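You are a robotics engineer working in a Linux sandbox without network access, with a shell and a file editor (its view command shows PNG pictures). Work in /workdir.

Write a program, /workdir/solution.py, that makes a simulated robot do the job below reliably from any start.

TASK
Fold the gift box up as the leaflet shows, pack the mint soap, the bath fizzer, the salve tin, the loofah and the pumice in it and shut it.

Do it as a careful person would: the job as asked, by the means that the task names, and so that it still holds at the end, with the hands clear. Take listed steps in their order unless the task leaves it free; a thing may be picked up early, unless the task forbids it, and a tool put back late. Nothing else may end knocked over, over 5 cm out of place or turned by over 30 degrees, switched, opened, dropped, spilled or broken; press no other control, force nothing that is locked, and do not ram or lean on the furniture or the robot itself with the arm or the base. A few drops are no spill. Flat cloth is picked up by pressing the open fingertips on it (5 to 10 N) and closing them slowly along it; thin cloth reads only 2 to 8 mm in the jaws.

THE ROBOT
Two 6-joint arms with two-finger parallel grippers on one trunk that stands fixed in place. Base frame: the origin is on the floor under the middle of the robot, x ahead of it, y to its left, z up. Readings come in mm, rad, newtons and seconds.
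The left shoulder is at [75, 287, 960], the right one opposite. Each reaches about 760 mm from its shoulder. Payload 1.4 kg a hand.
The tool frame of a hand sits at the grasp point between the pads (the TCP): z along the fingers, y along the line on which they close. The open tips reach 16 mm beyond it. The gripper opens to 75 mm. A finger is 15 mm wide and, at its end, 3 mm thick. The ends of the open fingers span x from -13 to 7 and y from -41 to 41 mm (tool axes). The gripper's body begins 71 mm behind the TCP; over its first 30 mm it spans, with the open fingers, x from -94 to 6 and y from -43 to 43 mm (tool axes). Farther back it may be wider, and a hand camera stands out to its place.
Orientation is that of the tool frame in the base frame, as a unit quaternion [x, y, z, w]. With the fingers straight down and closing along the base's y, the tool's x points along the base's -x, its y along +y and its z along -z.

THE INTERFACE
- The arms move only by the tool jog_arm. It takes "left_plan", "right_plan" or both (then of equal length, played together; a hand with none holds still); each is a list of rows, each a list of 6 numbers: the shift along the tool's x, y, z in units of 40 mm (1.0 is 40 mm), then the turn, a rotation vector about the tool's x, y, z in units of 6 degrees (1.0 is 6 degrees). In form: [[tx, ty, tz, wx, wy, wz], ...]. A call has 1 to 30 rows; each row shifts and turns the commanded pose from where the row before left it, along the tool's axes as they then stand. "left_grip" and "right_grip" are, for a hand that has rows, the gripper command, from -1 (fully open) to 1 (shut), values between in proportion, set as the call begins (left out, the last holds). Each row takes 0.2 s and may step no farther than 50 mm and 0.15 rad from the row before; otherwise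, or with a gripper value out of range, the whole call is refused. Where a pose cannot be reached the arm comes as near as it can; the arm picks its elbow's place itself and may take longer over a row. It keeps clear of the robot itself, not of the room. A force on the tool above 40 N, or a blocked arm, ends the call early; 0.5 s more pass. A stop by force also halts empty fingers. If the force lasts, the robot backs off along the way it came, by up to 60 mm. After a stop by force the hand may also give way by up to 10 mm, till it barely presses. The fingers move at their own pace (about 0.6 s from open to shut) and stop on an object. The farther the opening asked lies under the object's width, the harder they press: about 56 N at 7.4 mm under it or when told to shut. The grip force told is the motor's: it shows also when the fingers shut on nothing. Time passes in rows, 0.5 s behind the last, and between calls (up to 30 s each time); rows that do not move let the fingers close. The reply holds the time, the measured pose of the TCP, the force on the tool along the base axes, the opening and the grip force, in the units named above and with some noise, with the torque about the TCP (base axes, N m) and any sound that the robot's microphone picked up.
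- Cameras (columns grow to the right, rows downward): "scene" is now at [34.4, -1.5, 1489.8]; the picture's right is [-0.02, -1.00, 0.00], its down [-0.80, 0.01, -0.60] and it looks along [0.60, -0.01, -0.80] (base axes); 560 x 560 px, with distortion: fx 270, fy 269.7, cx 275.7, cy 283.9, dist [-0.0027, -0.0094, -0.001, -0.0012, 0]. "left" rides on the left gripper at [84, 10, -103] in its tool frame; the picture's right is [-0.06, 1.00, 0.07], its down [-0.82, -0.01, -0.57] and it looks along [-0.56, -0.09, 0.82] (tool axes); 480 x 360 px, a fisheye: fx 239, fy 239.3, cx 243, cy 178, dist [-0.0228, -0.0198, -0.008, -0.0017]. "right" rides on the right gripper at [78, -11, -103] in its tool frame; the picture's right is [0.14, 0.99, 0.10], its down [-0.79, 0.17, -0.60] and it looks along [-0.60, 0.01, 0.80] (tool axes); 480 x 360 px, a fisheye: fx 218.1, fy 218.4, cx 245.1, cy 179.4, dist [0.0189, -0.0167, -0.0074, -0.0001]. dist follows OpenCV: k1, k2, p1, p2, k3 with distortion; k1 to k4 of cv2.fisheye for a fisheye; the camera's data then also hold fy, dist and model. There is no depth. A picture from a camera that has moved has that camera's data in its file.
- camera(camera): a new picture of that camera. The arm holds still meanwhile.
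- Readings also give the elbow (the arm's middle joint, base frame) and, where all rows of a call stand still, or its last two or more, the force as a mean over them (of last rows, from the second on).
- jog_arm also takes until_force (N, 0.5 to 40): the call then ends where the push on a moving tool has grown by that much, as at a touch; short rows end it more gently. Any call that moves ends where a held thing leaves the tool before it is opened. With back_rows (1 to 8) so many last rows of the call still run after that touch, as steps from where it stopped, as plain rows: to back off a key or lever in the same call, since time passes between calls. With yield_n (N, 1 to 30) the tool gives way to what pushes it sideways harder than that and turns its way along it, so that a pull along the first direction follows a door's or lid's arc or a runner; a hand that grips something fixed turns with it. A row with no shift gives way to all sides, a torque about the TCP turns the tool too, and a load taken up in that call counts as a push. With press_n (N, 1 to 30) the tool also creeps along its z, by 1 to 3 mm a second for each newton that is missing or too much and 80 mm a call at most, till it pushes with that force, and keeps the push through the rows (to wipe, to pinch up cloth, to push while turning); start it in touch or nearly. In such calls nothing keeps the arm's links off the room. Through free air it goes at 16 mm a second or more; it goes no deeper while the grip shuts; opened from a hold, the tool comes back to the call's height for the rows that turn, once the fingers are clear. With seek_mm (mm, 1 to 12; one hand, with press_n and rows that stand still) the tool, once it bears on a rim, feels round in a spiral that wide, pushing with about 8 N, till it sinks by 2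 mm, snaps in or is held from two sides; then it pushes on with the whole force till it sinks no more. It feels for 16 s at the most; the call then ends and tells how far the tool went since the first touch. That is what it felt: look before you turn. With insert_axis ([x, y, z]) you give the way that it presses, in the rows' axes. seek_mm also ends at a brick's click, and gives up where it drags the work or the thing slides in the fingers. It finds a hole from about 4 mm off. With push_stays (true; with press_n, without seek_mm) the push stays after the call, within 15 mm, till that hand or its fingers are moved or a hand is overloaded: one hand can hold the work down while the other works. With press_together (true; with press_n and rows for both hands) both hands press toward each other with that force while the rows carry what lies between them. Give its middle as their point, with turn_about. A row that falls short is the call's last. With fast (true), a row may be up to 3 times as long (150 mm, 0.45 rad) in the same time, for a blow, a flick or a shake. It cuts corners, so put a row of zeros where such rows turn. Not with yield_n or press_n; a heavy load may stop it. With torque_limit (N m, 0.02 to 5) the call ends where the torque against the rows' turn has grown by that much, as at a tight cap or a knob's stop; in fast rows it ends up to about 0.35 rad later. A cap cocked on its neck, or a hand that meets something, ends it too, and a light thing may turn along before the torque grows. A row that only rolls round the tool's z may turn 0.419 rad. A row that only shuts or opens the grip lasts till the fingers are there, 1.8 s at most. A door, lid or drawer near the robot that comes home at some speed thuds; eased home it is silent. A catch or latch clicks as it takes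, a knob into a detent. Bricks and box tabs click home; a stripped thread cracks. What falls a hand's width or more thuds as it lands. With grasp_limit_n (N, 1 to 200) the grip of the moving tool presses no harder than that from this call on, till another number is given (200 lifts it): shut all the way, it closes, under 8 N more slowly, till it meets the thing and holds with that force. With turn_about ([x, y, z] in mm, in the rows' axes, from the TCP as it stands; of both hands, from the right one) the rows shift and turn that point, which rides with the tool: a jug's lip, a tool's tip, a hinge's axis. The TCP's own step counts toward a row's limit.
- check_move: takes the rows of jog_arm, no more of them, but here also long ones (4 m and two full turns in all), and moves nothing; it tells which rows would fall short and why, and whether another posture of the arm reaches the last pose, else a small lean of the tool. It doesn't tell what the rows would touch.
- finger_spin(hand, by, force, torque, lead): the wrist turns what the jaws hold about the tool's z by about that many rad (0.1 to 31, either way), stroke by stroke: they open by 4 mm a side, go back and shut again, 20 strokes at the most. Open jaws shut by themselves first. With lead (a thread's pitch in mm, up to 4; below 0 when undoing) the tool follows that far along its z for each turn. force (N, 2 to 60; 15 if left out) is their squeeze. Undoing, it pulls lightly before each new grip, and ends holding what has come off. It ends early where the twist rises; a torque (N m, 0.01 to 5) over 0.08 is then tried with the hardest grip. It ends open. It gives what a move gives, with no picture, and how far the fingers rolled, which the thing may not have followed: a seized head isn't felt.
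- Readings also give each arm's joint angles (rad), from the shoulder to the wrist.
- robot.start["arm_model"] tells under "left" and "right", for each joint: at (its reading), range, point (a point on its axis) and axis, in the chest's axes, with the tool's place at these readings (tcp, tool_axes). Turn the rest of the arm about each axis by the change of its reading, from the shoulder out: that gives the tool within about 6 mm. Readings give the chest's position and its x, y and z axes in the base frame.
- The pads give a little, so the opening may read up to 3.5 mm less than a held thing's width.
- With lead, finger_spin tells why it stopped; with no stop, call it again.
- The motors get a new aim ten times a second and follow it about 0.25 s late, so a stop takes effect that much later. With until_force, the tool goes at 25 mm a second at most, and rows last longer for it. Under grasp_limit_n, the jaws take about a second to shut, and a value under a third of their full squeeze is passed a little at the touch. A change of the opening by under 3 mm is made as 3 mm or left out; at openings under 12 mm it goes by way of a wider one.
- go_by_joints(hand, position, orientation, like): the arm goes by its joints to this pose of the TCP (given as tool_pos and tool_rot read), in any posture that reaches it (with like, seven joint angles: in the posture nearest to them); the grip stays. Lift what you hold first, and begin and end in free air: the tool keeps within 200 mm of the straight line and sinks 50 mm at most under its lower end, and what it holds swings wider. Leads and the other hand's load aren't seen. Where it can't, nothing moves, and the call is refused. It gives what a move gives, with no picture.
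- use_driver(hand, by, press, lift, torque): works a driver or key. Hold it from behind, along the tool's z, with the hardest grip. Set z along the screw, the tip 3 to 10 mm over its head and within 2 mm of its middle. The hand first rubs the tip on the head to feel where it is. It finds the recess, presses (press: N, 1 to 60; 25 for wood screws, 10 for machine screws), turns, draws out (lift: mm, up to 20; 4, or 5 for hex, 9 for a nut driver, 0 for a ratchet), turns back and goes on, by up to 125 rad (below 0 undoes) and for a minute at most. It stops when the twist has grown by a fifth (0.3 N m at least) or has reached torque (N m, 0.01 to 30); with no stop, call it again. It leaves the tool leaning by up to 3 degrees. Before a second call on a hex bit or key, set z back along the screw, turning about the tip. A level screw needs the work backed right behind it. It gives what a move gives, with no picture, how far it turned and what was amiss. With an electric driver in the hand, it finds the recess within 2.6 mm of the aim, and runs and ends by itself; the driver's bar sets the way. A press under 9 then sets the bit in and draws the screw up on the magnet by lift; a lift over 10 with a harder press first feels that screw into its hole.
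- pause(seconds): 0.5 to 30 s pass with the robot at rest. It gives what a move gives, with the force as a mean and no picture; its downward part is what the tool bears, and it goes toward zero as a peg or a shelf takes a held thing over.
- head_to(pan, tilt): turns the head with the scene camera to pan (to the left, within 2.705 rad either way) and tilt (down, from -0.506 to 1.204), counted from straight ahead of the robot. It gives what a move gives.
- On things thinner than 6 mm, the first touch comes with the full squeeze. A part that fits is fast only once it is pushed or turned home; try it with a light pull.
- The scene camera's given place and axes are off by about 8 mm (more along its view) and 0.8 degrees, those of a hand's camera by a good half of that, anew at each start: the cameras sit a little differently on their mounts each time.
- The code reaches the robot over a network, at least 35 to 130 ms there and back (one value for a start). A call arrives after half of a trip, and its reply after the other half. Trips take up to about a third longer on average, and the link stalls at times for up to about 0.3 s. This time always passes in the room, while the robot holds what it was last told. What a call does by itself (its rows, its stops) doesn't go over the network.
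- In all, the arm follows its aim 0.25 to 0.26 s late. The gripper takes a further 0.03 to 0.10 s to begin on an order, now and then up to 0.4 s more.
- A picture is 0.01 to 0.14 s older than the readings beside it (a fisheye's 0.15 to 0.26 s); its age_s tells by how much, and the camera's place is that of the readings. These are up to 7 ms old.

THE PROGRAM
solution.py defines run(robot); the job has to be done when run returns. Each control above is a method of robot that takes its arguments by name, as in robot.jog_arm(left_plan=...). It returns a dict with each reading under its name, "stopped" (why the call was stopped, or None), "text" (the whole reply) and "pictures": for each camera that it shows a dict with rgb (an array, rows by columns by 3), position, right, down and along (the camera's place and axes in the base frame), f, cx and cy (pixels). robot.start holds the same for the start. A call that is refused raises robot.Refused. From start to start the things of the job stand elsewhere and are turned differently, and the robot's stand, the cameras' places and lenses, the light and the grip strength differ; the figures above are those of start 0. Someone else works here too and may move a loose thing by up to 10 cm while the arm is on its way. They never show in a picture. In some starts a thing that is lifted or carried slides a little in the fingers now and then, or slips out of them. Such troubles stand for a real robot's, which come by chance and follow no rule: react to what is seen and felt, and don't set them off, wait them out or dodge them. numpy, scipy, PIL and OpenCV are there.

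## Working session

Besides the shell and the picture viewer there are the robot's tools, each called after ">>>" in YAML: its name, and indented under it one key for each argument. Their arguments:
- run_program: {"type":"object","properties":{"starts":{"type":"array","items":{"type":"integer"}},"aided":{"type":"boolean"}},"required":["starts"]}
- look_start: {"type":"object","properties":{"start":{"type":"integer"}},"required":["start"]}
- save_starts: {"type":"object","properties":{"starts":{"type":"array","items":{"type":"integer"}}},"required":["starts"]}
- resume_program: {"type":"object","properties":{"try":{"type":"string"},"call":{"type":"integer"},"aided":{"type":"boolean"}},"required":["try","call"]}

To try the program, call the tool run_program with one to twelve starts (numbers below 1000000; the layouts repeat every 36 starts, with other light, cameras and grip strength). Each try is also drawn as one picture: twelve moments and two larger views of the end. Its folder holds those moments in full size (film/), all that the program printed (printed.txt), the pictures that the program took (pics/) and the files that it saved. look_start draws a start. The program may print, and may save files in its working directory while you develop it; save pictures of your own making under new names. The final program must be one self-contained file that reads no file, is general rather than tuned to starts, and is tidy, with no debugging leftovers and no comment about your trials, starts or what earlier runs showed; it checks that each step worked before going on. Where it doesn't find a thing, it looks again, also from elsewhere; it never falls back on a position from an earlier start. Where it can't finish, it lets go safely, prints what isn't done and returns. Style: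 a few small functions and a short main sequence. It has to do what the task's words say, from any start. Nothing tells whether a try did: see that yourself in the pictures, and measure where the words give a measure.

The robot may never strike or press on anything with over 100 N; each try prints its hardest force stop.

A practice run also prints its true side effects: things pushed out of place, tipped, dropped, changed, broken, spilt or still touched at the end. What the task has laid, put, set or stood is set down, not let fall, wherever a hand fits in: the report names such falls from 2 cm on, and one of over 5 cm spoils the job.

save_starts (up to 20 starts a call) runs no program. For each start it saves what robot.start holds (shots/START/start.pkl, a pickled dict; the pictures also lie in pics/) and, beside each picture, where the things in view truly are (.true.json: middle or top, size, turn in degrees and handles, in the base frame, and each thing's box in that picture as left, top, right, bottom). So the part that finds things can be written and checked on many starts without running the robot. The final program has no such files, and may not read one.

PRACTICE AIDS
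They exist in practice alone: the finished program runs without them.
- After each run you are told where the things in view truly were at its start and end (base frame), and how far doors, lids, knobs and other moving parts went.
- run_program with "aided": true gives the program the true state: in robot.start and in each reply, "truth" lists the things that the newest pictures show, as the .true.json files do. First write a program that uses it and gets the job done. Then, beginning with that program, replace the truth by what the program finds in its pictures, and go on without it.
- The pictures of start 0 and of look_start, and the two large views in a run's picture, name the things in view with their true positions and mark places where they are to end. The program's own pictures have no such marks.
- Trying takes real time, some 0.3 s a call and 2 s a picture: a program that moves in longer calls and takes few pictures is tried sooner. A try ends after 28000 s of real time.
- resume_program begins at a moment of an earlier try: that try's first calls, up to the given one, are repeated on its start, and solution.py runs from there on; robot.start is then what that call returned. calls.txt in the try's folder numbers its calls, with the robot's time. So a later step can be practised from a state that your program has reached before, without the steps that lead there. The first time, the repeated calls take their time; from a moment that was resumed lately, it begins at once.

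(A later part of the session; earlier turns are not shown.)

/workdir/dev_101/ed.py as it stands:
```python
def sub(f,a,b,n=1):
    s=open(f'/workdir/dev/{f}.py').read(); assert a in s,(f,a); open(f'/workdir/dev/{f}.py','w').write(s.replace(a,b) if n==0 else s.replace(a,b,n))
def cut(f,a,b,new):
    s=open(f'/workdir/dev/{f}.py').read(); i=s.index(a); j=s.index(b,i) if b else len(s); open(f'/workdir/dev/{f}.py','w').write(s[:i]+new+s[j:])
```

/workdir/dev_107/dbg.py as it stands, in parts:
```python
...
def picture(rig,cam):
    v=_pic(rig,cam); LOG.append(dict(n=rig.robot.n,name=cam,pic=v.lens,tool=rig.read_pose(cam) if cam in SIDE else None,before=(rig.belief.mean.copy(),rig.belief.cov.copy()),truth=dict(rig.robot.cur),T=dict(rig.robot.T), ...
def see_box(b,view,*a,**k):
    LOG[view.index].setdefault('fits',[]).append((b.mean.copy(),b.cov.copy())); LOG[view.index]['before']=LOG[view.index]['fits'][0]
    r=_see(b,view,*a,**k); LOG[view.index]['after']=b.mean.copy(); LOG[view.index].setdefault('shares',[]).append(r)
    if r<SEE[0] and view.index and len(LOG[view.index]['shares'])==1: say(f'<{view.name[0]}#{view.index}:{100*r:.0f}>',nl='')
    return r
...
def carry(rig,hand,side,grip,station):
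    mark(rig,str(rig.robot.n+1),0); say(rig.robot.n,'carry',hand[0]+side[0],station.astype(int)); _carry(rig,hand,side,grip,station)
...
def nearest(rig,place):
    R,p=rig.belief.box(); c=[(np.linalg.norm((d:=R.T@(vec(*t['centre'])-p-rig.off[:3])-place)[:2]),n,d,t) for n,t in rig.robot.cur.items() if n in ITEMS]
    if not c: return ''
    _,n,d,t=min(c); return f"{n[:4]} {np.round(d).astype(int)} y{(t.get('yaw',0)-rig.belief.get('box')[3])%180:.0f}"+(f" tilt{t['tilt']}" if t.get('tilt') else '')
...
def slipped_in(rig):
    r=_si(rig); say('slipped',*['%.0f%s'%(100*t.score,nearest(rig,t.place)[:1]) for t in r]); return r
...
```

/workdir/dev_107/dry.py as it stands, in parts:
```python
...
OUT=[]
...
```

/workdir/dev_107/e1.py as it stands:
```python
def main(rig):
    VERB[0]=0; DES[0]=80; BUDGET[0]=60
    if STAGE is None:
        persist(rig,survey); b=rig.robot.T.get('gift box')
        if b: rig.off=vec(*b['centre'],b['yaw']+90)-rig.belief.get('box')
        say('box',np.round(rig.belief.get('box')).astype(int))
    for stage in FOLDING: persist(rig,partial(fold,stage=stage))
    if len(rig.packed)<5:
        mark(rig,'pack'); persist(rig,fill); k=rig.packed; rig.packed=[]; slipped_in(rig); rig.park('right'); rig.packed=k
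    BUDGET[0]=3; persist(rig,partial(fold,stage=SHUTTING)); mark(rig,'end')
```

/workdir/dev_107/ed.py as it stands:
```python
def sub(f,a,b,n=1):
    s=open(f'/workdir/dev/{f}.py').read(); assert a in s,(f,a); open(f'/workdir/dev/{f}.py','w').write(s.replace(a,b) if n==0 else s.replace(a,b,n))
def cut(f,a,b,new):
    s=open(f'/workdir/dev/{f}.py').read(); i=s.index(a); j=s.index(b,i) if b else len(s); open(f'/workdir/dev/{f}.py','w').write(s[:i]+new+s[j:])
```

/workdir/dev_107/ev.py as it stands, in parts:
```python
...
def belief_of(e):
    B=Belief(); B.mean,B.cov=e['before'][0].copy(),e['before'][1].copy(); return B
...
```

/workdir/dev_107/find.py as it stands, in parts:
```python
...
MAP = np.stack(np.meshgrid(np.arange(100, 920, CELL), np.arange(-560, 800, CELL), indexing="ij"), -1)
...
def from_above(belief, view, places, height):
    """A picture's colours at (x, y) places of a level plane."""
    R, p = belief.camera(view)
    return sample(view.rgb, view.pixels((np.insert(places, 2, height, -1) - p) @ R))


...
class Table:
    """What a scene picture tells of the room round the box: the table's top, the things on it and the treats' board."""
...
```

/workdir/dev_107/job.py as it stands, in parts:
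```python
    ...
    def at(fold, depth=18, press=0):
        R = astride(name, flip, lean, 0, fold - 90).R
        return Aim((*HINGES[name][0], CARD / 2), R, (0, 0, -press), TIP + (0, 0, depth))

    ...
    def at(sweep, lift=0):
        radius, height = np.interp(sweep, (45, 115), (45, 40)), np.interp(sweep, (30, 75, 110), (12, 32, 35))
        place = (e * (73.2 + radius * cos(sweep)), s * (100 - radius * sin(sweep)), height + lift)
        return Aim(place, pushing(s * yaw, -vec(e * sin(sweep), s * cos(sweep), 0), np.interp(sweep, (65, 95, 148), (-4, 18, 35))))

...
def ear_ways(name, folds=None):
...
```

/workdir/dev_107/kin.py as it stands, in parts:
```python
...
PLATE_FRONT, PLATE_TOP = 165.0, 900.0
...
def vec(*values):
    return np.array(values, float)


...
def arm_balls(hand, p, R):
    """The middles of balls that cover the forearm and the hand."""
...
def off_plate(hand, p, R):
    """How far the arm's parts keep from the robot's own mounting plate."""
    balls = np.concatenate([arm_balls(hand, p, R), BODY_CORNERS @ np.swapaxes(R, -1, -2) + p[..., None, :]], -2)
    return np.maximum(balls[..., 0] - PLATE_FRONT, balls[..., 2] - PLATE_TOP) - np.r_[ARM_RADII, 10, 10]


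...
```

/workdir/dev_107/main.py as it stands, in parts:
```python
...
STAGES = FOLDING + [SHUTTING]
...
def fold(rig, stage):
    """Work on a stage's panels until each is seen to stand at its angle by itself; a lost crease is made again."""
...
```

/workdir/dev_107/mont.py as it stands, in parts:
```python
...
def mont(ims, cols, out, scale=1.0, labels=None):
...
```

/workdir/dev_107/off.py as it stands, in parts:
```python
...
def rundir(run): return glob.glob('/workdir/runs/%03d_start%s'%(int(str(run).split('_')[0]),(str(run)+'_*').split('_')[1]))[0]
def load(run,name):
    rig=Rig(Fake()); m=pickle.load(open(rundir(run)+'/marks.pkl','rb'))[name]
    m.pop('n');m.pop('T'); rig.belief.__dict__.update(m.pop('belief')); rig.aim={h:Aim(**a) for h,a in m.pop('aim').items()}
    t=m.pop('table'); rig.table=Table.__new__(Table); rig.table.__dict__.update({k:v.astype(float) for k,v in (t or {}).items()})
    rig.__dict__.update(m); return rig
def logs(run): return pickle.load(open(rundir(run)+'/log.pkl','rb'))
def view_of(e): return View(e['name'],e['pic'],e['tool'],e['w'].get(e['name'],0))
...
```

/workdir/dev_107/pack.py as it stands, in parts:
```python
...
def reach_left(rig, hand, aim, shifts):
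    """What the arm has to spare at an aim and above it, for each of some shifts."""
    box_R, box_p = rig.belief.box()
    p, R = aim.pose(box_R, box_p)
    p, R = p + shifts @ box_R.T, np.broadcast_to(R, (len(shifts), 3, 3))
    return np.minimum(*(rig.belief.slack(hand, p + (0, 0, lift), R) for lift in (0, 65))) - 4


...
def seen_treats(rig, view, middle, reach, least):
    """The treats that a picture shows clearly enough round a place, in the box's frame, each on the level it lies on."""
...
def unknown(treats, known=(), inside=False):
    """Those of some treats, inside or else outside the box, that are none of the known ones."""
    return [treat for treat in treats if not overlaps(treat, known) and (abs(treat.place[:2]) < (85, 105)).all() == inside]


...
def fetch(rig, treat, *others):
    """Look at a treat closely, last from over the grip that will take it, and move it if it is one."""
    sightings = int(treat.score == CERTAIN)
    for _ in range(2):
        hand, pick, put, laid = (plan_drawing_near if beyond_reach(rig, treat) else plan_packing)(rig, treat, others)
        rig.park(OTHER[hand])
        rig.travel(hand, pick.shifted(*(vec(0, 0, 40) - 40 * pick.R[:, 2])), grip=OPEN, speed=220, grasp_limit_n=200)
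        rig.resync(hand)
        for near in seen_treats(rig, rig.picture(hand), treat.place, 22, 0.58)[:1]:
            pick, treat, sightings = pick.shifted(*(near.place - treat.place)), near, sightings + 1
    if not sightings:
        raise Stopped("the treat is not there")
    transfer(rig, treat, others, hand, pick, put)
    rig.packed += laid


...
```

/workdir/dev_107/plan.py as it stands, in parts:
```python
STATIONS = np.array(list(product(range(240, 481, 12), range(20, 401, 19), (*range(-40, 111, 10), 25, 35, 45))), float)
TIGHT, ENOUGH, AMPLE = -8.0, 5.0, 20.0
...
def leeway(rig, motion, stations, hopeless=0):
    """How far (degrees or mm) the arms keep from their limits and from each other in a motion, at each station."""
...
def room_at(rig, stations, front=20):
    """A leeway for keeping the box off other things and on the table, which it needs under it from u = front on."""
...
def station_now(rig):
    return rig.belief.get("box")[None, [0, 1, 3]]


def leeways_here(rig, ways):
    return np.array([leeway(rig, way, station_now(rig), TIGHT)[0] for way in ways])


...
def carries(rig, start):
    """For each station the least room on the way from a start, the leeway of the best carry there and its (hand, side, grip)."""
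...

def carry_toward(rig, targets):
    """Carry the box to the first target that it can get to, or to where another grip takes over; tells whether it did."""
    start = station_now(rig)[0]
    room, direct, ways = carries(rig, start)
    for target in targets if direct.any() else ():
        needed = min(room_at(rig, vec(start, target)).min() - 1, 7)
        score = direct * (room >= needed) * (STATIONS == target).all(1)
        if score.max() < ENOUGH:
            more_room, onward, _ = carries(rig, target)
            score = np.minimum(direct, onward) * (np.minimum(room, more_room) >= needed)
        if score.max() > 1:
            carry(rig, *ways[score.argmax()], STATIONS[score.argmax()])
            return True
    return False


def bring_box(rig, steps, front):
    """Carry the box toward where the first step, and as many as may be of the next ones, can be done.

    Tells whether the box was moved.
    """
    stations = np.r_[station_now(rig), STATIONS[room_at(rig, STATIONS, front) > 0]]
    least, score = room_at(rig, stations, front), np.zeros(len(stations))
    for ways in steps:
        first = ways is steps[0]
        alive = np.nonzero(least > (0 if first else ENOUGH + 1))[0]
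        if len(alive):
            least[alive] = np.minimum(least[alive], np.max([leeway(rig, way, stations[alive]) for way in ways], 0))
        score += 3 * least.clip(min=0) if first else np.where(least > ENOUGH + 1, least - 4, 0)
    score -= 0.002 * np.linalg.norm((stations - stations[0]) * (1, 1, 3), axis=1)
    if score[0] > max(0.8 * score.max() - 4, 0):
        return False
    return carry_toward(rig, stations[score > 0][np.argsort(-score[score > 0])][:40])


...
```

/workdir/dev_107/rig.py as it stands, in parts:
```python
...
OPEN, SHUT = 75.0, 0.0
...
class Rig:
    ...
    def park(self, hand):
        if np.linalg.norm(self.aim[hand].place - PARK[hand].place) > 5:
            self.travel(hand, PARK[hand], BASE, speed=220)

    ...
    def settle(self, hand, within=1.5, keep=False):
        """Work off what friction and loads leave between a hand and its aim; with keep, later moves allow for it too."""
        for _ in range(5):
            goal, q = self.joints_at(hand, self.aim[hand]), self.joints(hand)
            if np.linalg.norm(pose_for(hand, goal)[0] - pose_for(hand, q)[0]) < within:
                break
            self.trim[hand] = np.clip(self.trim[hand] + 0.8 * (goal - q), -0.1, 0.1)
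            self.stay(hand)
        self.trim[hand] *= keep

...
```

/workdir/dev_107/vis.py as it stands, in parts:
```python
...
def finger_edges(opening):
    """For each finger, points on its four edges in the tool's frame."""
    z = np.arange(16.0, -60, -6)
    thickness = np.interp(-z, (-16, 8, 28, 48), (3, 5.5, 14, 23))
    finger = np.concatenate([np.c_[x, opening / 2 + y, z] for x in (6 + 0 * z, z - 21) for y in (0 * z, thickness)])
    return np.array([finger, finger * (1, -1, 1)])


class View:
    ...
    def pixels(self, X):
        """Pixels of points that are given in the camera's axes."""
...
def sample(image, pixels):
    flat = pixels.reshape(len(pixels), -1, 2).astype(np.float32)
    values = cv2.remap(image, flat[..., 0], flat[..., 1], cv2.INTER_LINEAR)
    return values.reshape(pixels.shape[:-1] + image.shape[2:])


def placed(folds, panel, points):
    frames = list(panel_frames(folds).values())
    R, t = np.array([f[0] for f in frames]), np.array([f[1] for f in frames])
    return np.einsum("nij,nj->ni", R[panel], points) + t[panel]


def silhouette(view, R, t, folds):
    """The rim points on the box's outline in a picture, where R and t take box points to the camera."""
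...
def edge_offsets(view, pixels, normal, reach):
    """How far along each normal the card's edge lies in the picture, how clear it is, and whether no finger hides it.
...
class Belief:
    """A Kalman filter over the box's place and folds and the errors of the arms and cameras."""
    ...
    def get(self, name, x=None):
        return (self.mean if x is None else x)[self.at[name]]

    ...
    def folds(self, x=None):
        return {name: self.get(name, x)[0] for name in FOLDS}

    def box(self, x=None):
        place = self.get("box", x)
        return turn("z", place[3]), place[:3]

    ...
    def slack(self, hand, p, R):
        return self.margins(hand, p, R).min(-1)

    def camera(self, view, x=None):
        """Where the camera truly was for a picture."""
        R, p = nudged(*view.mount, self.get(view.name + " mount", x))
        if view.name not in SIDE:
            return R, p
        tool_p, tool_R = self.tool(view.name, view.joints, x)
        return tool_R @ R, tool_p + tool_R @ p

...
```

```bash
cd /workdir; cat dev/W; dev/L 2 v | tail -12 | cut -c1-200; dev/W 108_77:8 108_77:14 108_77:72 108_77:76 108_77:79 108_77:88
```

```text
#!/usr/bin/env python3
exec(open('/workdir/dev/ev.py').read().split("if __name__")[0])
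ims=[]
for a in sys.argv[1:]:
    r,i=a.split(':'); e=logs(r)[int(i)]; B=Belief(); B.mean=e.get('after',e['before'][0]); im=overlay(B,view_of(e),0)
    ims.append(cv2.resize(im[130:400,80:440],(480,360)) if im.shape[0]==560 else im)
mont(ims,3 if len(ims)!=4 else 2,'/tmp/a.png',1,sys.argv[1:])
288 carry ll [300 191 0] > 
305 bend L ls > ls=84/89 lfe=-1/-14 lbe=-1/-14 rs=87 rfe=-21 rbe=-19 
323 tuck L lbe 0 <l#60:56> > lbe=91/98 
346 carry lr [324 324 110] <s#64:53> > lfe=-1/-4 
363 tuck L rbe 50 <s#68:57> > rs=90 rbe=95/102 
386 tuck L rfe 100 <s#72:49> <s#73:56> > rfe=87 
412 carry ll [444 248 90] > 
430 carry ll [444 248 90] > 
447 carry ll [444 248 90] > 
465 carry lr [300 248 90] > 
483 carry lr [264 248 90] <s#88:53> > 
END there is no room to work on the box 
```

View /tmp/a.png

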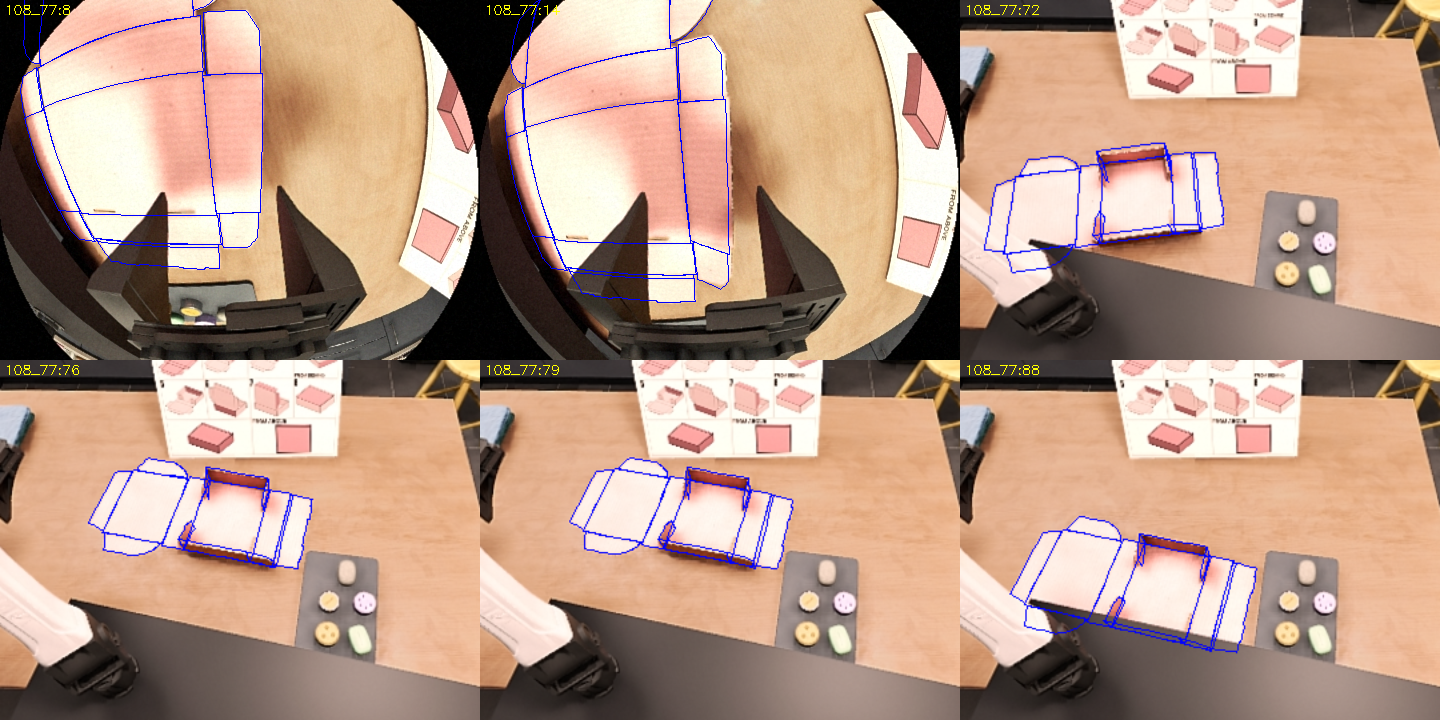

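```bash
cd /workdir; cat > /tmp/t.py <<'E'
exec(open('/workdir/dev/off.py').read())
rig=load('108_77','430'); L=logs('108_77'); e=L[7]; B=Belief(); B.mean=e['after']; print(e['name'])
im=from_above(B,view_of(e),MAP,B.get('box')[2])[...,::-1].astype(np.uint8); o=im.copy()
o[rig.table.inside<=0]//=2; o[rig.table.clear<=0]=(0,0,255)
cv2.imwrite('/tmp/a.png',cv2.resize(np.hstack([im,o]),None,fx=2,fy=2))
f=rig.belief.folds(); print({k:round(v) for k,v in f.items() if v},station_now(rig))
room=room_at(rig,STATIONS,-20); ways=ear_ways('left front ear',f)
S=STATIONS[room>0]; lw=np.max([leeway(rig,w,S) for w in ways],0); sc=np.minimum(lw,room[room>0])
for k in np.argsort(-sc)[:200:20]: print(S[k],lw[k].round(),room[room>0][k].round())
print((sc>0).sum(),(sc>5).sum(), leeways_here(rig,ways).max())
r,d,w=carries(rig,station_now(rig)[0]); print('room here',room_at(rig,station_now(rig)))
ok=np.nonzero(room>0)[0][sc>5]; print('direct',d[ok].max(),'room',r[ok].max())
E
python3 /tmp/t.py
```

```text
scene
{'left side': 88, 'left front ear': -4, 'left back ear': 97, 'right side': 92, 'right front ear': 90, 'right back ear': 102} [[440.4 248.   90. ]]
[300. 343. -40.] 18.0 18.0
[300. 362. -30.] 8.0 12.0
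[336. 286. -40.] 20.0 5.0
[324. 267. -30.] 20.0 4.0
[360. 248. -40.] 20.0 3.0
[312. 286. -40.] 20.0 2.0
[360. 305. -40.] 20.0 1.0
[372. 229. -40.] 20.0 0.0
[300. 400.  45.] -0.0 4.0
[396. 286. 100.] -0.0 20.0
141 39 4.65786005102288
room here [6.5]
direct 20.0 room 6.533333333333333
```

View /tmp/a.png

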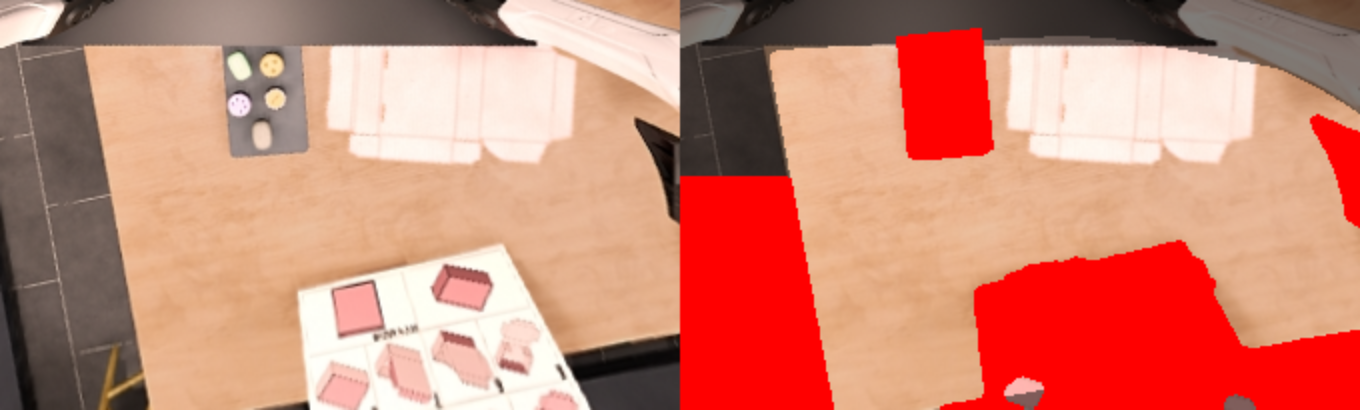

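```bash
cd /workdir; cat dev/dry.py; dev/T 108_57 515-523 531-537 546-553 666-676; dev/T 108_64 690-708; dev/T 108_72 851-866; grep -h "robot's body" runs/*/log.txt | cut -c1-60 | sort | uniq | tail -8
```

```text
exec(open('/workdir/dev/off.py').read())
import time
LEAF={5:(75,82,207,58),6:(55,55,166,38),7:(8,50,133,45),8:(130,40,234,48),12:(70,56,191,56),20:(72,54,180,48),22:(105,62,208,73),23:(110,72,232,70),24:(50,42,156,35),25:(70,42,195,40),26:(150,50,253,55),27:(85,52,203,60),31:(75,68,185,62),32:(75,80,187,55)}
def layout(s):
    st,T=shot(s); v=View('scene',st['pictures']['scene']); b=T['gift box']; rig=Rig(Fake()); B=rig.belief
    B.reset('box',(*b['centre'],(b['yaw']+240)%360-150),1); t=rig.table=Table(B,v)
    top=(t.inside>0).astype(np.uint8); top[MAP[...,0]>560]=0
    pts=np.argwhere(top>0); near=np.array([(pts[pts[:,1]==c,0].min(),c) for c in range(130,235) if (pts[:,1]==c).any()]); k=np.polyfit(near[:,1],near[:,0],1)
    I,J=np.indices(top.shape); top=((I>np.polyval(k,J))&(MAP[...,0]>195)).astype(np.uint8)
    top=cv2.fillConvexPoly(top,cv2.convexHull(cv2.findNonZero(top|t.mask(box_outlines(B,v),station_now(rig)[0]))),1)
    tb=T.get('treats board'); t.board=vec(*tb['centre'][:2],tb['yaw']+90*(tb['size'][0]<tb['size'][1])) if tb else t.board; th=t.mask([BOARD],t.board)
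    th=cv2.dilate(th,disc(1)); c0,r0,c1,r1=LEAF.get(s,(60,30,250,30)); a,bb=vec(888-3.5*r0,700-3.5*c0),vec(888-3.5*r1,700-3.5*c1)
    th|=t.mask([np.array([a,bb,bb+(300,0),a+(300,0)])],(0,0,0))
    t.inside,t.clear=depth_in(top),depth_in(1-th)-depth_in(th); return rig
OUT=[]
def carry(rig,hand,side,grip,station):
    rig.belief.mean[rig.belief.at['box']]=np.insert(station,2,rig.belief.get('box')[2]); OUT.append('[%d %d %d]'%tuple(station))
def perform(rig,name,steps,front):
    sc=make_room(rig,steps,front); a=rig.belief.folds()[name]; f=steps[0][0].func.__name__
    OUT.append(('' if sc.max()>=ENOUGH else '??%.0f'%sc.max())+f[:2]+''.join(w[0] for w in name.split()))
    new={'lift_edge':30,'scoop_up':65,'lock_tabs':81,'bend_over':72 if name=='flap' else 88,'tuck_ear':88,'tip_over':20,'roll_front':90,'shut_lid':90}[f]; rig.belief.reset(name,new,0)
    if f=='roll_front': rig.belief.reset('top',81,0); rig.belief.reset('inner',99,0)
def dry(s):
    real=sorted(glob.glob(f'/workdir/runs/*_start{s}/trace.pkl')); real=[r for r in real if r>'/workdir/runs/091' and logs(r.split('/')[-2].replace('start',''))[0]['n']<9]
    if real:
        r=real[-1].split('/')[-2].replace('start',''); rig=load(r,next(iter(pickle.load(open(rundir(r)+'/marks.pkl','rb'))))); rig.table=Table(rig.belief,view_of(logs(r)[7]))
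    else: rig=layout(s)
    OUT[:]=[str(s),'[%d %d %d]'%tuple(station_now(rig)[0])]; t=time.time()
    try:
        for st in STAGES: fold(rig,st)
    except Unfinished: OUT.append('**'+st.task.split()[-1])
    return ' '.join(OUT)+' %.0fs'%(time.time()-t)
if __name__=='__main__':
    from multiprocessing import Pool
    with Pool(2) as p: R=p.map(dry,[int(a) for a in sys.argv[1:]] or range(36),1)
    open('/tmp/dry.txt','w').write('\n'.join(R))
    for r in R:
        w=r.split(); bad=[x for x in w if x[:2] in('**','??')]; first=9
        if bad or first<8 or len(R)<8: print(r if len(R)<8 else ' '.join(w[:4]+bad))
    print('carries',[r.count('[')-1 for r in R],'time',max(int(r.split()[-1][:-1]) for r in R))
517 l 205,-86,40 d 0,-1,4 F 3,-1,0 w75  [-3 5 0] 0.5
518 l 205,-86,40 d 1,2,0 F -6,1,0 w75  
519 l 205,-86,40 d 0,0,0 F 2,0,1 w75  
520 l 205,-86,10 d -1,1,3 F -2,1,1 w56  
523 l 207,-113,123 d 0,2,-4 F 8,-4,0 w41  [-5 9 0] 1.5
533 l 205,-86,41 d 1,1,4 F -3,2,0 w75  [-2 4 0] -0.1
534 l 205,-86,41 d 0,0,0 F 0,0,1 w75  
535 l 205,-86,10 d 0,0,3 F 4,-1,-1 w56  
548 l 205,-86,41 d 1,-1,4 F 0,0,1 w75  [-2 4 0] 0.3
549 l 205,-86,41 d -1,1,-1 F -2,2,0 w75  
550 l 205,-86,41 d 3,0,-2 F 9,-4,-1 w75  
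551 l 205,-86,41 d -4,1,-6 F 4,-2,-1 w75  
552 l 205,-86,41 d 2,-1,3 F 3,-2,0 w75  
553 l 205,-86,41 d 0,1,0 F -5,2,0 w75  
668 l -25,96,60 d -2,-1,2 F 1,0,2 w38  [1 3 0] 0.8
669 l -25,96,4 d -1,-2,5 F -1,2,8 w38  
671 l 32,96,98 d 2,1,0 F -1,2,2 w2 back=58 rbe=88 [46 -1 70] -0.2 tilt61
673 l -25,96,4 d 2,-1,6 F 5,2,14 w2 back=25 [ 5 -1 0] -0.2
676 l -38,101,124 d -1,-2,-3 F 1,-4,-2 w38  [ 6 -4 0] -0.2
691 r -466,-14,50 d 0,-1,2 F 1,0,1 w71  [-6 6 -1] -2.7
692 r -466,-14,50 d 1,0,0 F 1,1,2 w71  
693 r -466,-14,22 d 0,0,1 F 2,2,3 w71  
695 r -466,-14,80 d -1,3,-2 F 0,-2,-2 w29  
696 r -29,52,80 d 1,0,1 F -6,5,0 w29  
699 r -29,52,44 d 0,-1,1 F 5,-4,-2 w29  [-4 0 -1] -0.5
700 r -29,52,16 d 0,0,2 F -4,3,2 w29  
702 r -29,52,80 d -2,0,-5 F 0,0,-1 w38  
704 r -29,52,106 d -2,0,-4 F -5,3,-1 w0  
705 r -596,62,206 d 1,0,0 F 0,-3,1 w0  
708 r -322,30,102 d -1,2,0 F -1,5,0 w74  [-5 5 -1] -2.4
852 r -166,-246,50 d -1,1,2 F -4,6,0 w72  [ 0 -4 1] 0.2
853 r -166,-246,50 d 0,-1,1 F -4,8,1 w72  
854 r -166,-246,50 d 0,-2,1 F 0,0,1 w72  
855 r -166,-246,50 d -2,-1,-1 F 3,-5,-1 w72  
856 r -166,-246,50 d 1,1,-1 F 1,-5,-1 w72  
857 r -166,-246,50 d 1,1,-1 F 0,-1,0 w72  
858 r -166,-246,22 d -1,-1,5 F 1,-2,1 w72  
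860 r -166,-246,80 d 0,1,-6 F 0,0,-2 w34  
861 r -25,-4,80 d -1,2,-3 F -5,2,0 w34  
864 r -25,-4,44 d -1,3,3 F 1,0,0 w34  [1 0 1] -0.6
865 r -25,-4,44 d -3,1,-2 F -5,3,0 w34  
866 r -25,-4,44 d -2,-2,-1 F -1,1,0 w34  
407 roll R 33   !! 418 right hand out of reach, approached a
476 roll R 33 <r#81:53>   !! 487 right hand out of reach, ap
545 roll R 33 <r#90:53>   !! 556 right hand out of reach, ap
611 roll R 33 <r#96:53>   !! 622 right hand out of reach, ap
644 roll R 33 <r#99:52>   !! 655 right hand out of reach, ap
677 take right [-273  115    9] 53x35 y170 s1.03 lean0 pumi 
784 take right [-274  113    9] 53x35 y170 s1.01 lean0 pumi 
800 take left [-126 -337    9] 51x51 y89 s0.79 lean38 bath [
```

```bash
cd /workdir; cat > /tmp/t.py <<'E'
exec(open('/workdir/dev/off.py').read())
ims=[];names=[]
for run,lo,hi in (('108_64',690,708),('108_72',862,876),('108_57',515,517)):
  for e in logs(run):
    if lo<=e['n']<=hi:
        im=e['pic']['rgb'][...,::-1].copy()
        if e['name']=='scene':
            B=Belief(); B.mean=e['after']; v=view_of(e); R,p=B.camera(v); c=v.pixels((B.box()[1]-p)@R).astype(int); im=cv2.resize(im[c[1]-45:c[1]+45,c[0]-60:c[0]+60],(480,360),interpolation=cv2.INTER_CUBIC)
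        ims.append(im); names.append(f"{run} {e['n']} {e['name']}")
mont(ims[:6],3,'/tmp/a.png',1,names[:6])
E
python3 /tmp/t.py; dev/T 108_72 867-873; dev/T 108_57 554-558
```

```text
867 r -25,-4,44 d 2,-1,1 F 0,0,-1 w34  [1 0 1] -0.6
868 r -25,-4,44 d 1,-1,1 F 2,-2,-1 w34  
869 r -25,-4,44 d 1,-1,0 F 2,0,1 w34  
870 r -25,-4,16 d 3,-3,16 F -1,3,6 w34 back=22 
872 r -25,-4,80 d -4,-1,-4 F -1,2,-2 w43  
554 l 205,-86,10 d 0,1,1 F -8,5,1 w56  [-2 4 0] 0.3
555 l 205,-86,5 d 3,3,11 F 3,-2,7 w3 rw=72 [-2 12 0] 0.3
557 l 205,-86,6 d 1,6,6 F 5,1,4 w2 rw=118 [-2 5 0] 0.3
```

View /tmp/a.png

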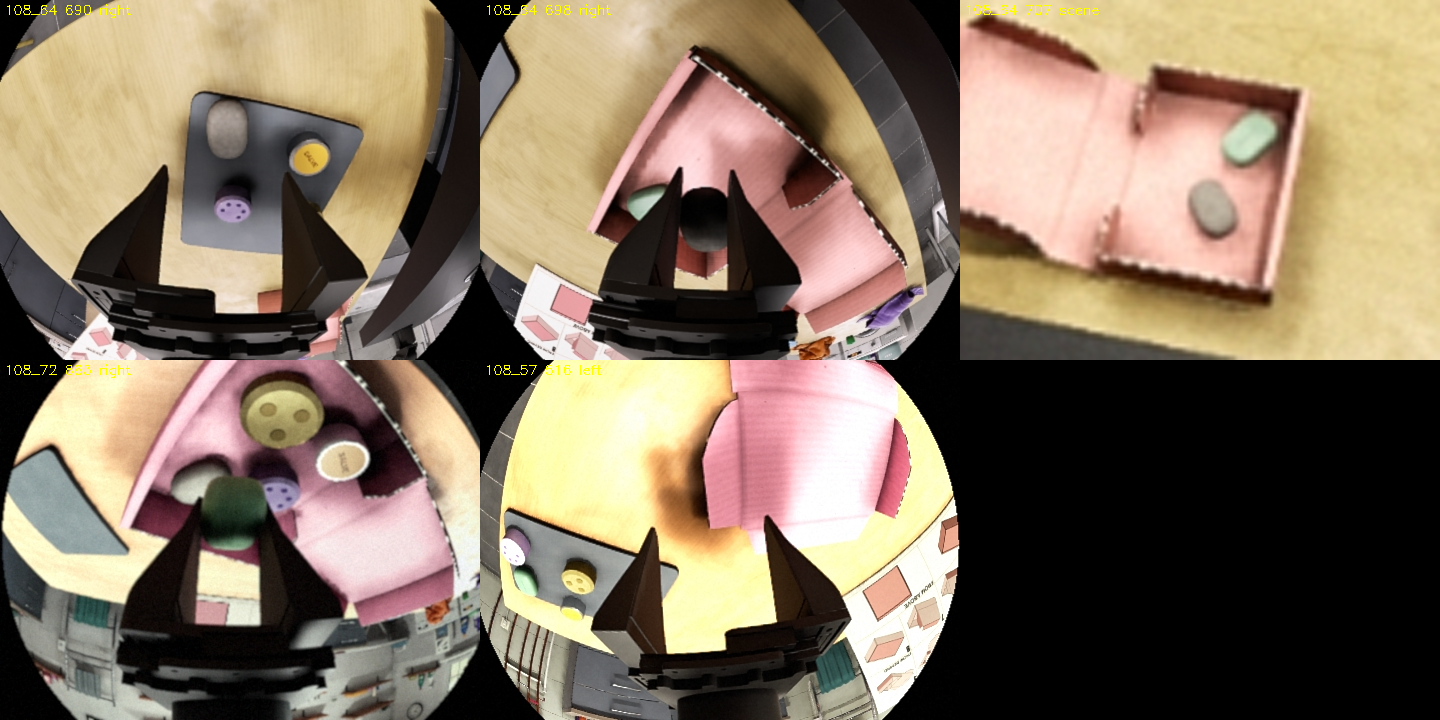

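```bash
cd /workdir; python3 - <<'E'
exec(open('/workdir/dev/off.py').read())
for e in logs('108_38'):
    if e['n'] in (677,784):
        p,R=e['tool']; print(p,R.T.round(2)); print(off_plate('right',p,R)); print(arm_balls('right',p,R)[:7].round(), np.degrees(e['q']['right']))
E
dev/T 108_38 678-682 785-792; grep -h "robot's body" runs/108_start38/log.txt | cut -c80-400
```

```text
[ 224.8 -180.5  848.5] [[-0.2 -1.   0. ]
 [-1.   0.2 -0. ]
 [-0.  -0.  -1. ]]
[258.7 236.3 219.  196.7 169.4 139.   72.3  25.5  62.5  34.   70.8  39.2  29.7  84.4  16.   69.9  28.4 112.4]
[[  84. -277. 1224.]
 [ 115. -248. 1196.]
 [ 145. -218. 1169.]
 [ 176. -189. 1142.]
 [ 206. -159. 1114.]
 [ 237. -130. 1087.]
 [ 280.  -88. 1017.]] [ 43.9   2.9 133.7  45.2  91.2 -33.8]
[ 221.6 -179.5  847.9] [[-0.2 -1.   0. ]
 [-1.   0.2  0. ]
 [-0.  -0.  -1. ]]
[258.8 236.5 219.1 196.7 169.4 139.   72.7  23.9  61.6  32.8  70.8  36.1  26.8  81.5  15.8  66.9  25.4 109.4]
[[  82. -279. 1224.]
 [ 112. -250. 1196.]
 [ 143. -220. 1169.]
 [ 173. -191. 1142.]
 [ 203. -161. 1114.]
 [ 234. -131. 1087.]
 [ 277.  -89. 1018.]] [ 44.1   2.2 134.4  44.7  90.6 -33.5]
678 r -273,114,70 d 0,0,0 F 0,0,1 w71  [-2 -1 -1] -0.4
679 r -274,114,66 d 0,0,0 F -1,2,1 w71  
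682 r -274,115,166 d -1,2,-6 F -1,0,-1 w20  
785 r -272,113,69 d 0,0,0 F 0,1,1 w71  [-2 -2 -1] -0.1
786 r -274,113,22 d 0,-1,0 F -1,2,4 w71  
788 r -274,113,80 d -1,-1,-3 F 0,0,-1 w38  
789 r -21,0,80 d -2,-1,-2 F -7,6,0 w38  
792 r -21,0,44 d -1,-1,0 F 1,-1,1 w38  [-2 -1 -1] -0.5
78 right hand out of reach, approached as far as the arm can row 2 (row 2: the arm would meet the robot's body; short by 10   !! 679 right hand out of reach, approached as far as the arm can row 1 (row 1: the arm would meet the robot's body; short by 17 
85 right hand out of reach, approached as far as the arm can row 2 (row 2: the arm would meet the robot's body; short by 11 put [-21   0]  [ 0 -2 -4] y89 
```

```bash
cd /workdir; python3 - <<'E'
exec(open('dev/ed.py').read())
cut('plan','def carry_toward(','def bring_box(','''def route_toward(rig, targets):
    """The carries that take the box to the first target that it can get to, at most with one change of grip on the way."""
    start = station_now(rig)[0]
    room, direct, ways = carries(rig, start)
    for wanted, target in product((7, 3), targets) if direct.any() else ():
        needed = min(room_at(rig, vec(start, target)).min() - 1, wanted)
        score = direct * (room >= needed) * (STATIONS == target).all(1)
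        if score.max() < ENOUGH:
            more_room, onward, more_ways = carries(rig, target)
            both = np.minimum(direct, onward) * (np.minimum(room, more_room) >= needed)
            if both.max() > score.max() + 1:
                return [(*ways[both.argmax()], STATIONS[both.argmax()]), (*more_ways[both.argmax()], target)]
        if score.max() > 1:
            return [(*ways[score.argmax()], target)]
    return []


''')
sub('plan','''    return carry_toward(rig, stations[score > 0][np.argsort(-score[score > 0])][:40])
''','''    better = np.argsort(-score)[:(score > score[0]).sum()]
    route = route_toward(rig, stations[[k for rank, k in enumerate(better) if rank % (1 + rank // 8) == 0][:40]])
    for leg in route:
        carry(rig, *leg)
    return bool(route)
''')
sub('plan','''    for _ in range(5):
        if min(leeways_here(rig, steps[0]).max(), room_at(rig, station_now(rig), front)[0]) >= ENOUGH or not bring_box(rig, steps, front):''','''    for wanted in (ENOUGH, 3, 1, 0):
        if min(leeways_here(rig, steps[0]).max(), room_at(rig, station_now(rig), front)[0]) > wanted or not bring_box(rig, steps, front):''')
sub('pack','''    p, R = p + shifts @ box_R.T, np.broadcast_to(R, (len(shifts), 3, 3))
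    return np.minimum(*(rig.belief.slack(hand, p + (0, 0, lift), R) for lift in (0, 65))) - 4''','''    p, nearest, R = p + shifts @ box_R.T, (finger_edges(OPEN) @ R[0]).min(), np.broadcast_to(R, (len(shifts), 3, 3))
    return np.min([p[:, 0] + nearest - PLATE_FRONT, *(rig.belief.slack(hand, p + (0, 0, lift), R) for lift in (0, 65))], 0) - 4''')
sub('pack','''    rig.packed += laid
''','''    for planned in laid:
        seen = unknown(seen_treats(rig, rig.picture(hand), planned.place, 36, 0.66), rig.packed, inside=True)
        rig.packed.append(seen[0] if seen else planned)
''')
open('/workdir/dev/dbg.py','a').write('''_fetch=fetch
def fetch(rig,*a):
    n=len(rig.packed); _fetch(rig,*a)
    if len(rig.packed)>n: t=rig.packed[-1]; SEEN.append(f"{t.score:.2f} {t.length}x{t.width} "+nearest(rig,t.place))
SEEN=[]
''')
sub('e1',"k=rig.packed; rig.packed=[]; slipped_in(rig); rig.park('right'); rig.packed=k","open('seen.txt','w').write('\\n'.join(SEEN))")
E
python3 -c "print([r for r in range(600) if r%(1+r//8)==0][:45])"
```

```text
[0, 1, 2, 3, 4, 5, 6, 7, 8, 10, 12, 14, 18, 21, 24, 28, 35, 42, 49, 56]
```

```bash
cd /workdir; python3 - <<'E'
exec(open('dev/ed.py').read())
cut('plan','    better = np.argsort','    for leg in route','''    ranks = (1.35 ** np.arange(2, 24)).astype(int) - 1
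    route = route_toward(rig, stations[np.argsort(-score)[ranks[ranks < (score > score[0]).sum()]]])
''')
s=open('dev/dry.py').read()
a=s.index('OUT=[]'); b=s.index('def dry(')
body=s[a:b].replace("OUT.append('[%d %d %d]'%tuple(station))","OUT.append('[%d %d %d]'%tuple(station)); jolt(rig,3,1)").replace("    if f=='roll_front'","    jolt(rig,*((30,8) if RNG[0].random()<0.04 else (5,1.5)))\n    if f=='roll_front'")
open('dev/dry2.py','w').write("exec(open('/workdir/dev/off.py').read())\nimport time\nRNG=[0]\n"+body+'''
def jolt(rig,a,b): rig.belief.mean[rig.belief.at['box']]+=RNG[0].normal(size=4)*(a,a,0,b)
def dry(r):
    RNG[0]=np.random.default_rng(int(r.replace('_',''))+int(os.environ.get('SEED',0)))
    rig=load(r,next(iter(pickle.load(open(rundir(r)+'/marks.pkl','rb'))))); rig.table=Table(rig.belief,view_of(logs(r)[7])); rig.packed=[]
    OUT[:]=[r,'[%d %d %d]'%tuple(station_now(rig)[0])]; t=time.time()
    try:
        for st in STAGES: fold(rig,st)
    except Unfinished: OUT.append('**'+st.task.split()[-1])
    o=' '.join(OUT)+' %.0fs'%(time.time()-t); open('/tmp/dry2.txt','a').write(o+'\\n'); return o
if __name__=='__main__':
    from multiprocessing import Pool
    runs={}
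    for d in sorted(glob.glob('/workdir/runs/*/marks.pkl')):
        r=d.split('/')[-2].replace('start','')
        if r>'091' and next(iter(pickle.load(open(d,'rb'))),'') in('27','28','29','26'): runs[r.split('_')[1]]=r
    open('/tmp/dry2.txt','w')
    with Pool(2) as p: p.map(dry,sys.argv[1:] or sorted(runs.values())[::-1],1)
''')
E
cat dev/ev.py | head -40; (OMP_NUM_THREADS=1 nohup python3 dev/dry2.py >/tmp/dry2.log 2>&1 &)
```

```text
exec(open('/workdir/dev/off.py').read())
SHORT={'front wall':'front','wall top':'top','inner wall':'inner','back wall':'back','lid flap':'flap','left lid wing':'left wing','right lid wing':'right wing'}
ABBR=lambda k:''.join(w[0] for w in k.split()) if ' ' in k else k
def tfolds(T): return {SHORT.get(k[9:],k[9:]):t['now'] for k,t in T.items() if 'now' in t}
def belief_of(e):
    B=Belief(); B.mean,B.cov=e['before'][0].copy(),e['before'][1].copy(); return B
def perr(B,e):
    b=e['truth'].get('gift box')
    if not b: return np.full(3,np.nan)
    R,p=B.box(); d=R.T@(vec(*b['centre'])-p); return vec(d[0],d[1],(b['yaw']+90-B.get('box')[3]+180)%360-180)-(e['off'] or (0,0,0))
def kind(e):
    w=[x for x in e['where'] if x not in('look','picture','f','perform','main','crease')]; return ('pre ' if 'approach' in w else '')+[x for x in w if x not in('review','approach')][-1]
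def overlay(B,v,dots=True):
    im=v.rgb[...,::-1].astype(np.uint8).copy(); (cR,cp),(bR,bp)=B.camera(v),B.box()
    if dots and hasattr(v,'debug'):
        px,n,o,c=v.debug[:4]
        for p,cc,oo in zip(px,c,o): cv2.circle(im,tuple(np.round(p).astype(int).tolist()),1,(0,200,0) if cc>.3 and abs(oo)<1.5 else (255,0,0),-1)
    else:
        for (_,_,_,o),(R,t) in zip(PANELS.values(),panel_frames(B.folds()).values()):
            ring=np.array([np.linspace(vec(*a,1.5),vec(*b,1.5),8) for a,b in zip(o,o[1:]+o[:1])]).reshape(-1,3)
            cv2.polylines(im,[np.round(v.pixels(((ring@R.T+t)@bR.T+bp-cp)@cR)).astype(np.int32)],True,(255,0,0),1)
    return im
def one(e):
    B=belief_of(e); v=view_of(e); loose=[k for k in FOLDS if B.cov[B.at[k][0],B.at[k][0]]>10]
    if e['name'] in SIDE and e['w'][e['name']]>70: B.see_fingers(v,e['w'][e['name']])
    s=B.see_box(v); tf=tfolds(e['T']); return s,perr(B,e),{k:(B.folds()[k],tf.get(k,0),np.sqrt(B.cov[B.at[k][0],B.at[k][0]])) for k in loose},B,v
def run_one(r):
    return [(r,i,e['name'],kind(e),*one(e)[:3]) for i,e in enumerate(logs(r)) if 'review' in e['where']]
if __name__=='__main__':
    if ':' in sys.argv[1]:
        ims=[]
        for a in sys.argv[1:]:
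            r,i=a.split(':'); e=logs(r)[int(i)]; s,pe,f,B,v=one(e); print(a,kind(e),round(s,2),pe,{ABBR(k):np.round(x) for k,x in f.items()}); im=overlay(B,v)
            ims.append(cv2.resize(im[130:370,110:430],(480,360)) if im.shape[0]==560 else im)
        mont(ims,3 if len(ims)!=4 else 2,'/tmp/a.png',1,sys.argv[1:]); sys.exit()
    from multiprocessing import Pool
    with Pool(2) as p: R=sum(p.map(run_one,sys.argv[1:],1),[])
    pickle.dump(R,open('/tmp/ev.pkl','wb'))
    for k in sorted({r[3] for r in R}):
        X=[r for r in R if r[3]==k]; s=np.array([r[4] for r in X]); pe=np.array([np.hypot(*r[5][:2]) for r in X]); fe=[(abs(a-b),r[0],r[1],ABBR(n),a,b) for r in X for n,(a,b,_) in r[6].items()]
```

```bash
cd /workdir; cat > /tmp/met.py <<'E'
exec(open('/workdir/dev/ev.py').read().split("if __name__")[0])
ims=[]
for a in sys.argv[1:]:
    r,i=a.split(':'); e=logs(r)[int(i)]; B=belief_of(e); v=view_of(e); s=B.see_box(v,0); (cR,cp),(bR,bp)=B.camera(v),B.box(); R,t=cR.T@bR,cR.T@(bp-cp)
    panel,pts,n=silhouette(v,R,t,B.folds()); px=v.pixels(placed(B.folds(),panel,pts)@R.T+t); o,c,lit=edge_offsets(v,px,n,3)
    im=v.rgb[...,::-1].astype(np.uint8).copy()
    for p,oo,cc,l in zip(px,o,c,lit): cv2.circle(im,tuple(np.round(p).astype(int).tolist()),2,(0,200,0) if cc>.3 and abs(oo)<2.6 else (128,128,128) if not l else (255,0,0) if cc<=.3 else (0,0,255),-1)
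    ims.append(im); bad=np.nonzero(lit&(c<=.3))[0]; print(a,round(s,2),len(px),lit.sum(),len(bad))
    for k in bad[::len(bad)//4+1]: print('  ',px[k].round(),sample(v.rgb,(px[k]-4*n[k])[None,None])[0,0].round(),sample(v.rgb,(px[k]+4*n[k])[None,None])[0,0].round())
mont(ims,3,'/tmp/a.png',1,sys.argv[1:])
E
python3 /tmp/met.py 108_77:8 108_77:14 108_77:20
```

```text
108_77:8 0.46 118 101 55
   [ 99. 243.] [254. 247. 225.] [221. 175. 126.]
   [ 56. 204.] [151.  88.  75.] [21.  5.  5.]
   [ 30. 140.] [209. 136. 119.] [38. 20. 11.]
   [ 23. 109.] [238. 168. 149.] [74. 41. 24.]
108_77:14 0.36 126 107 68
   [ 88. 267.] [255. 255. 235.] [224. 179. 135.]
   [ 44. 215.] [85. 42. 33.] [26.  8.  5.]
   [ 56. 242.] [76. 36. 26.] [20.  5.  3.]
   [222. 278.] [254. 237. 211.] [218. 173. 125.]
108_77:20 0.38 168 130 72
   [410.  64.] [14.  0.  0.] [45. 31. 28.]
   [426. 159.] [44. 28. 25.] [41. 25. 22.]
   [431.  96.] [39. 24. 22.] [39. 25. 24.]
   [238.  23.] [227. 172. 140.] [212. 173. 129.]
```

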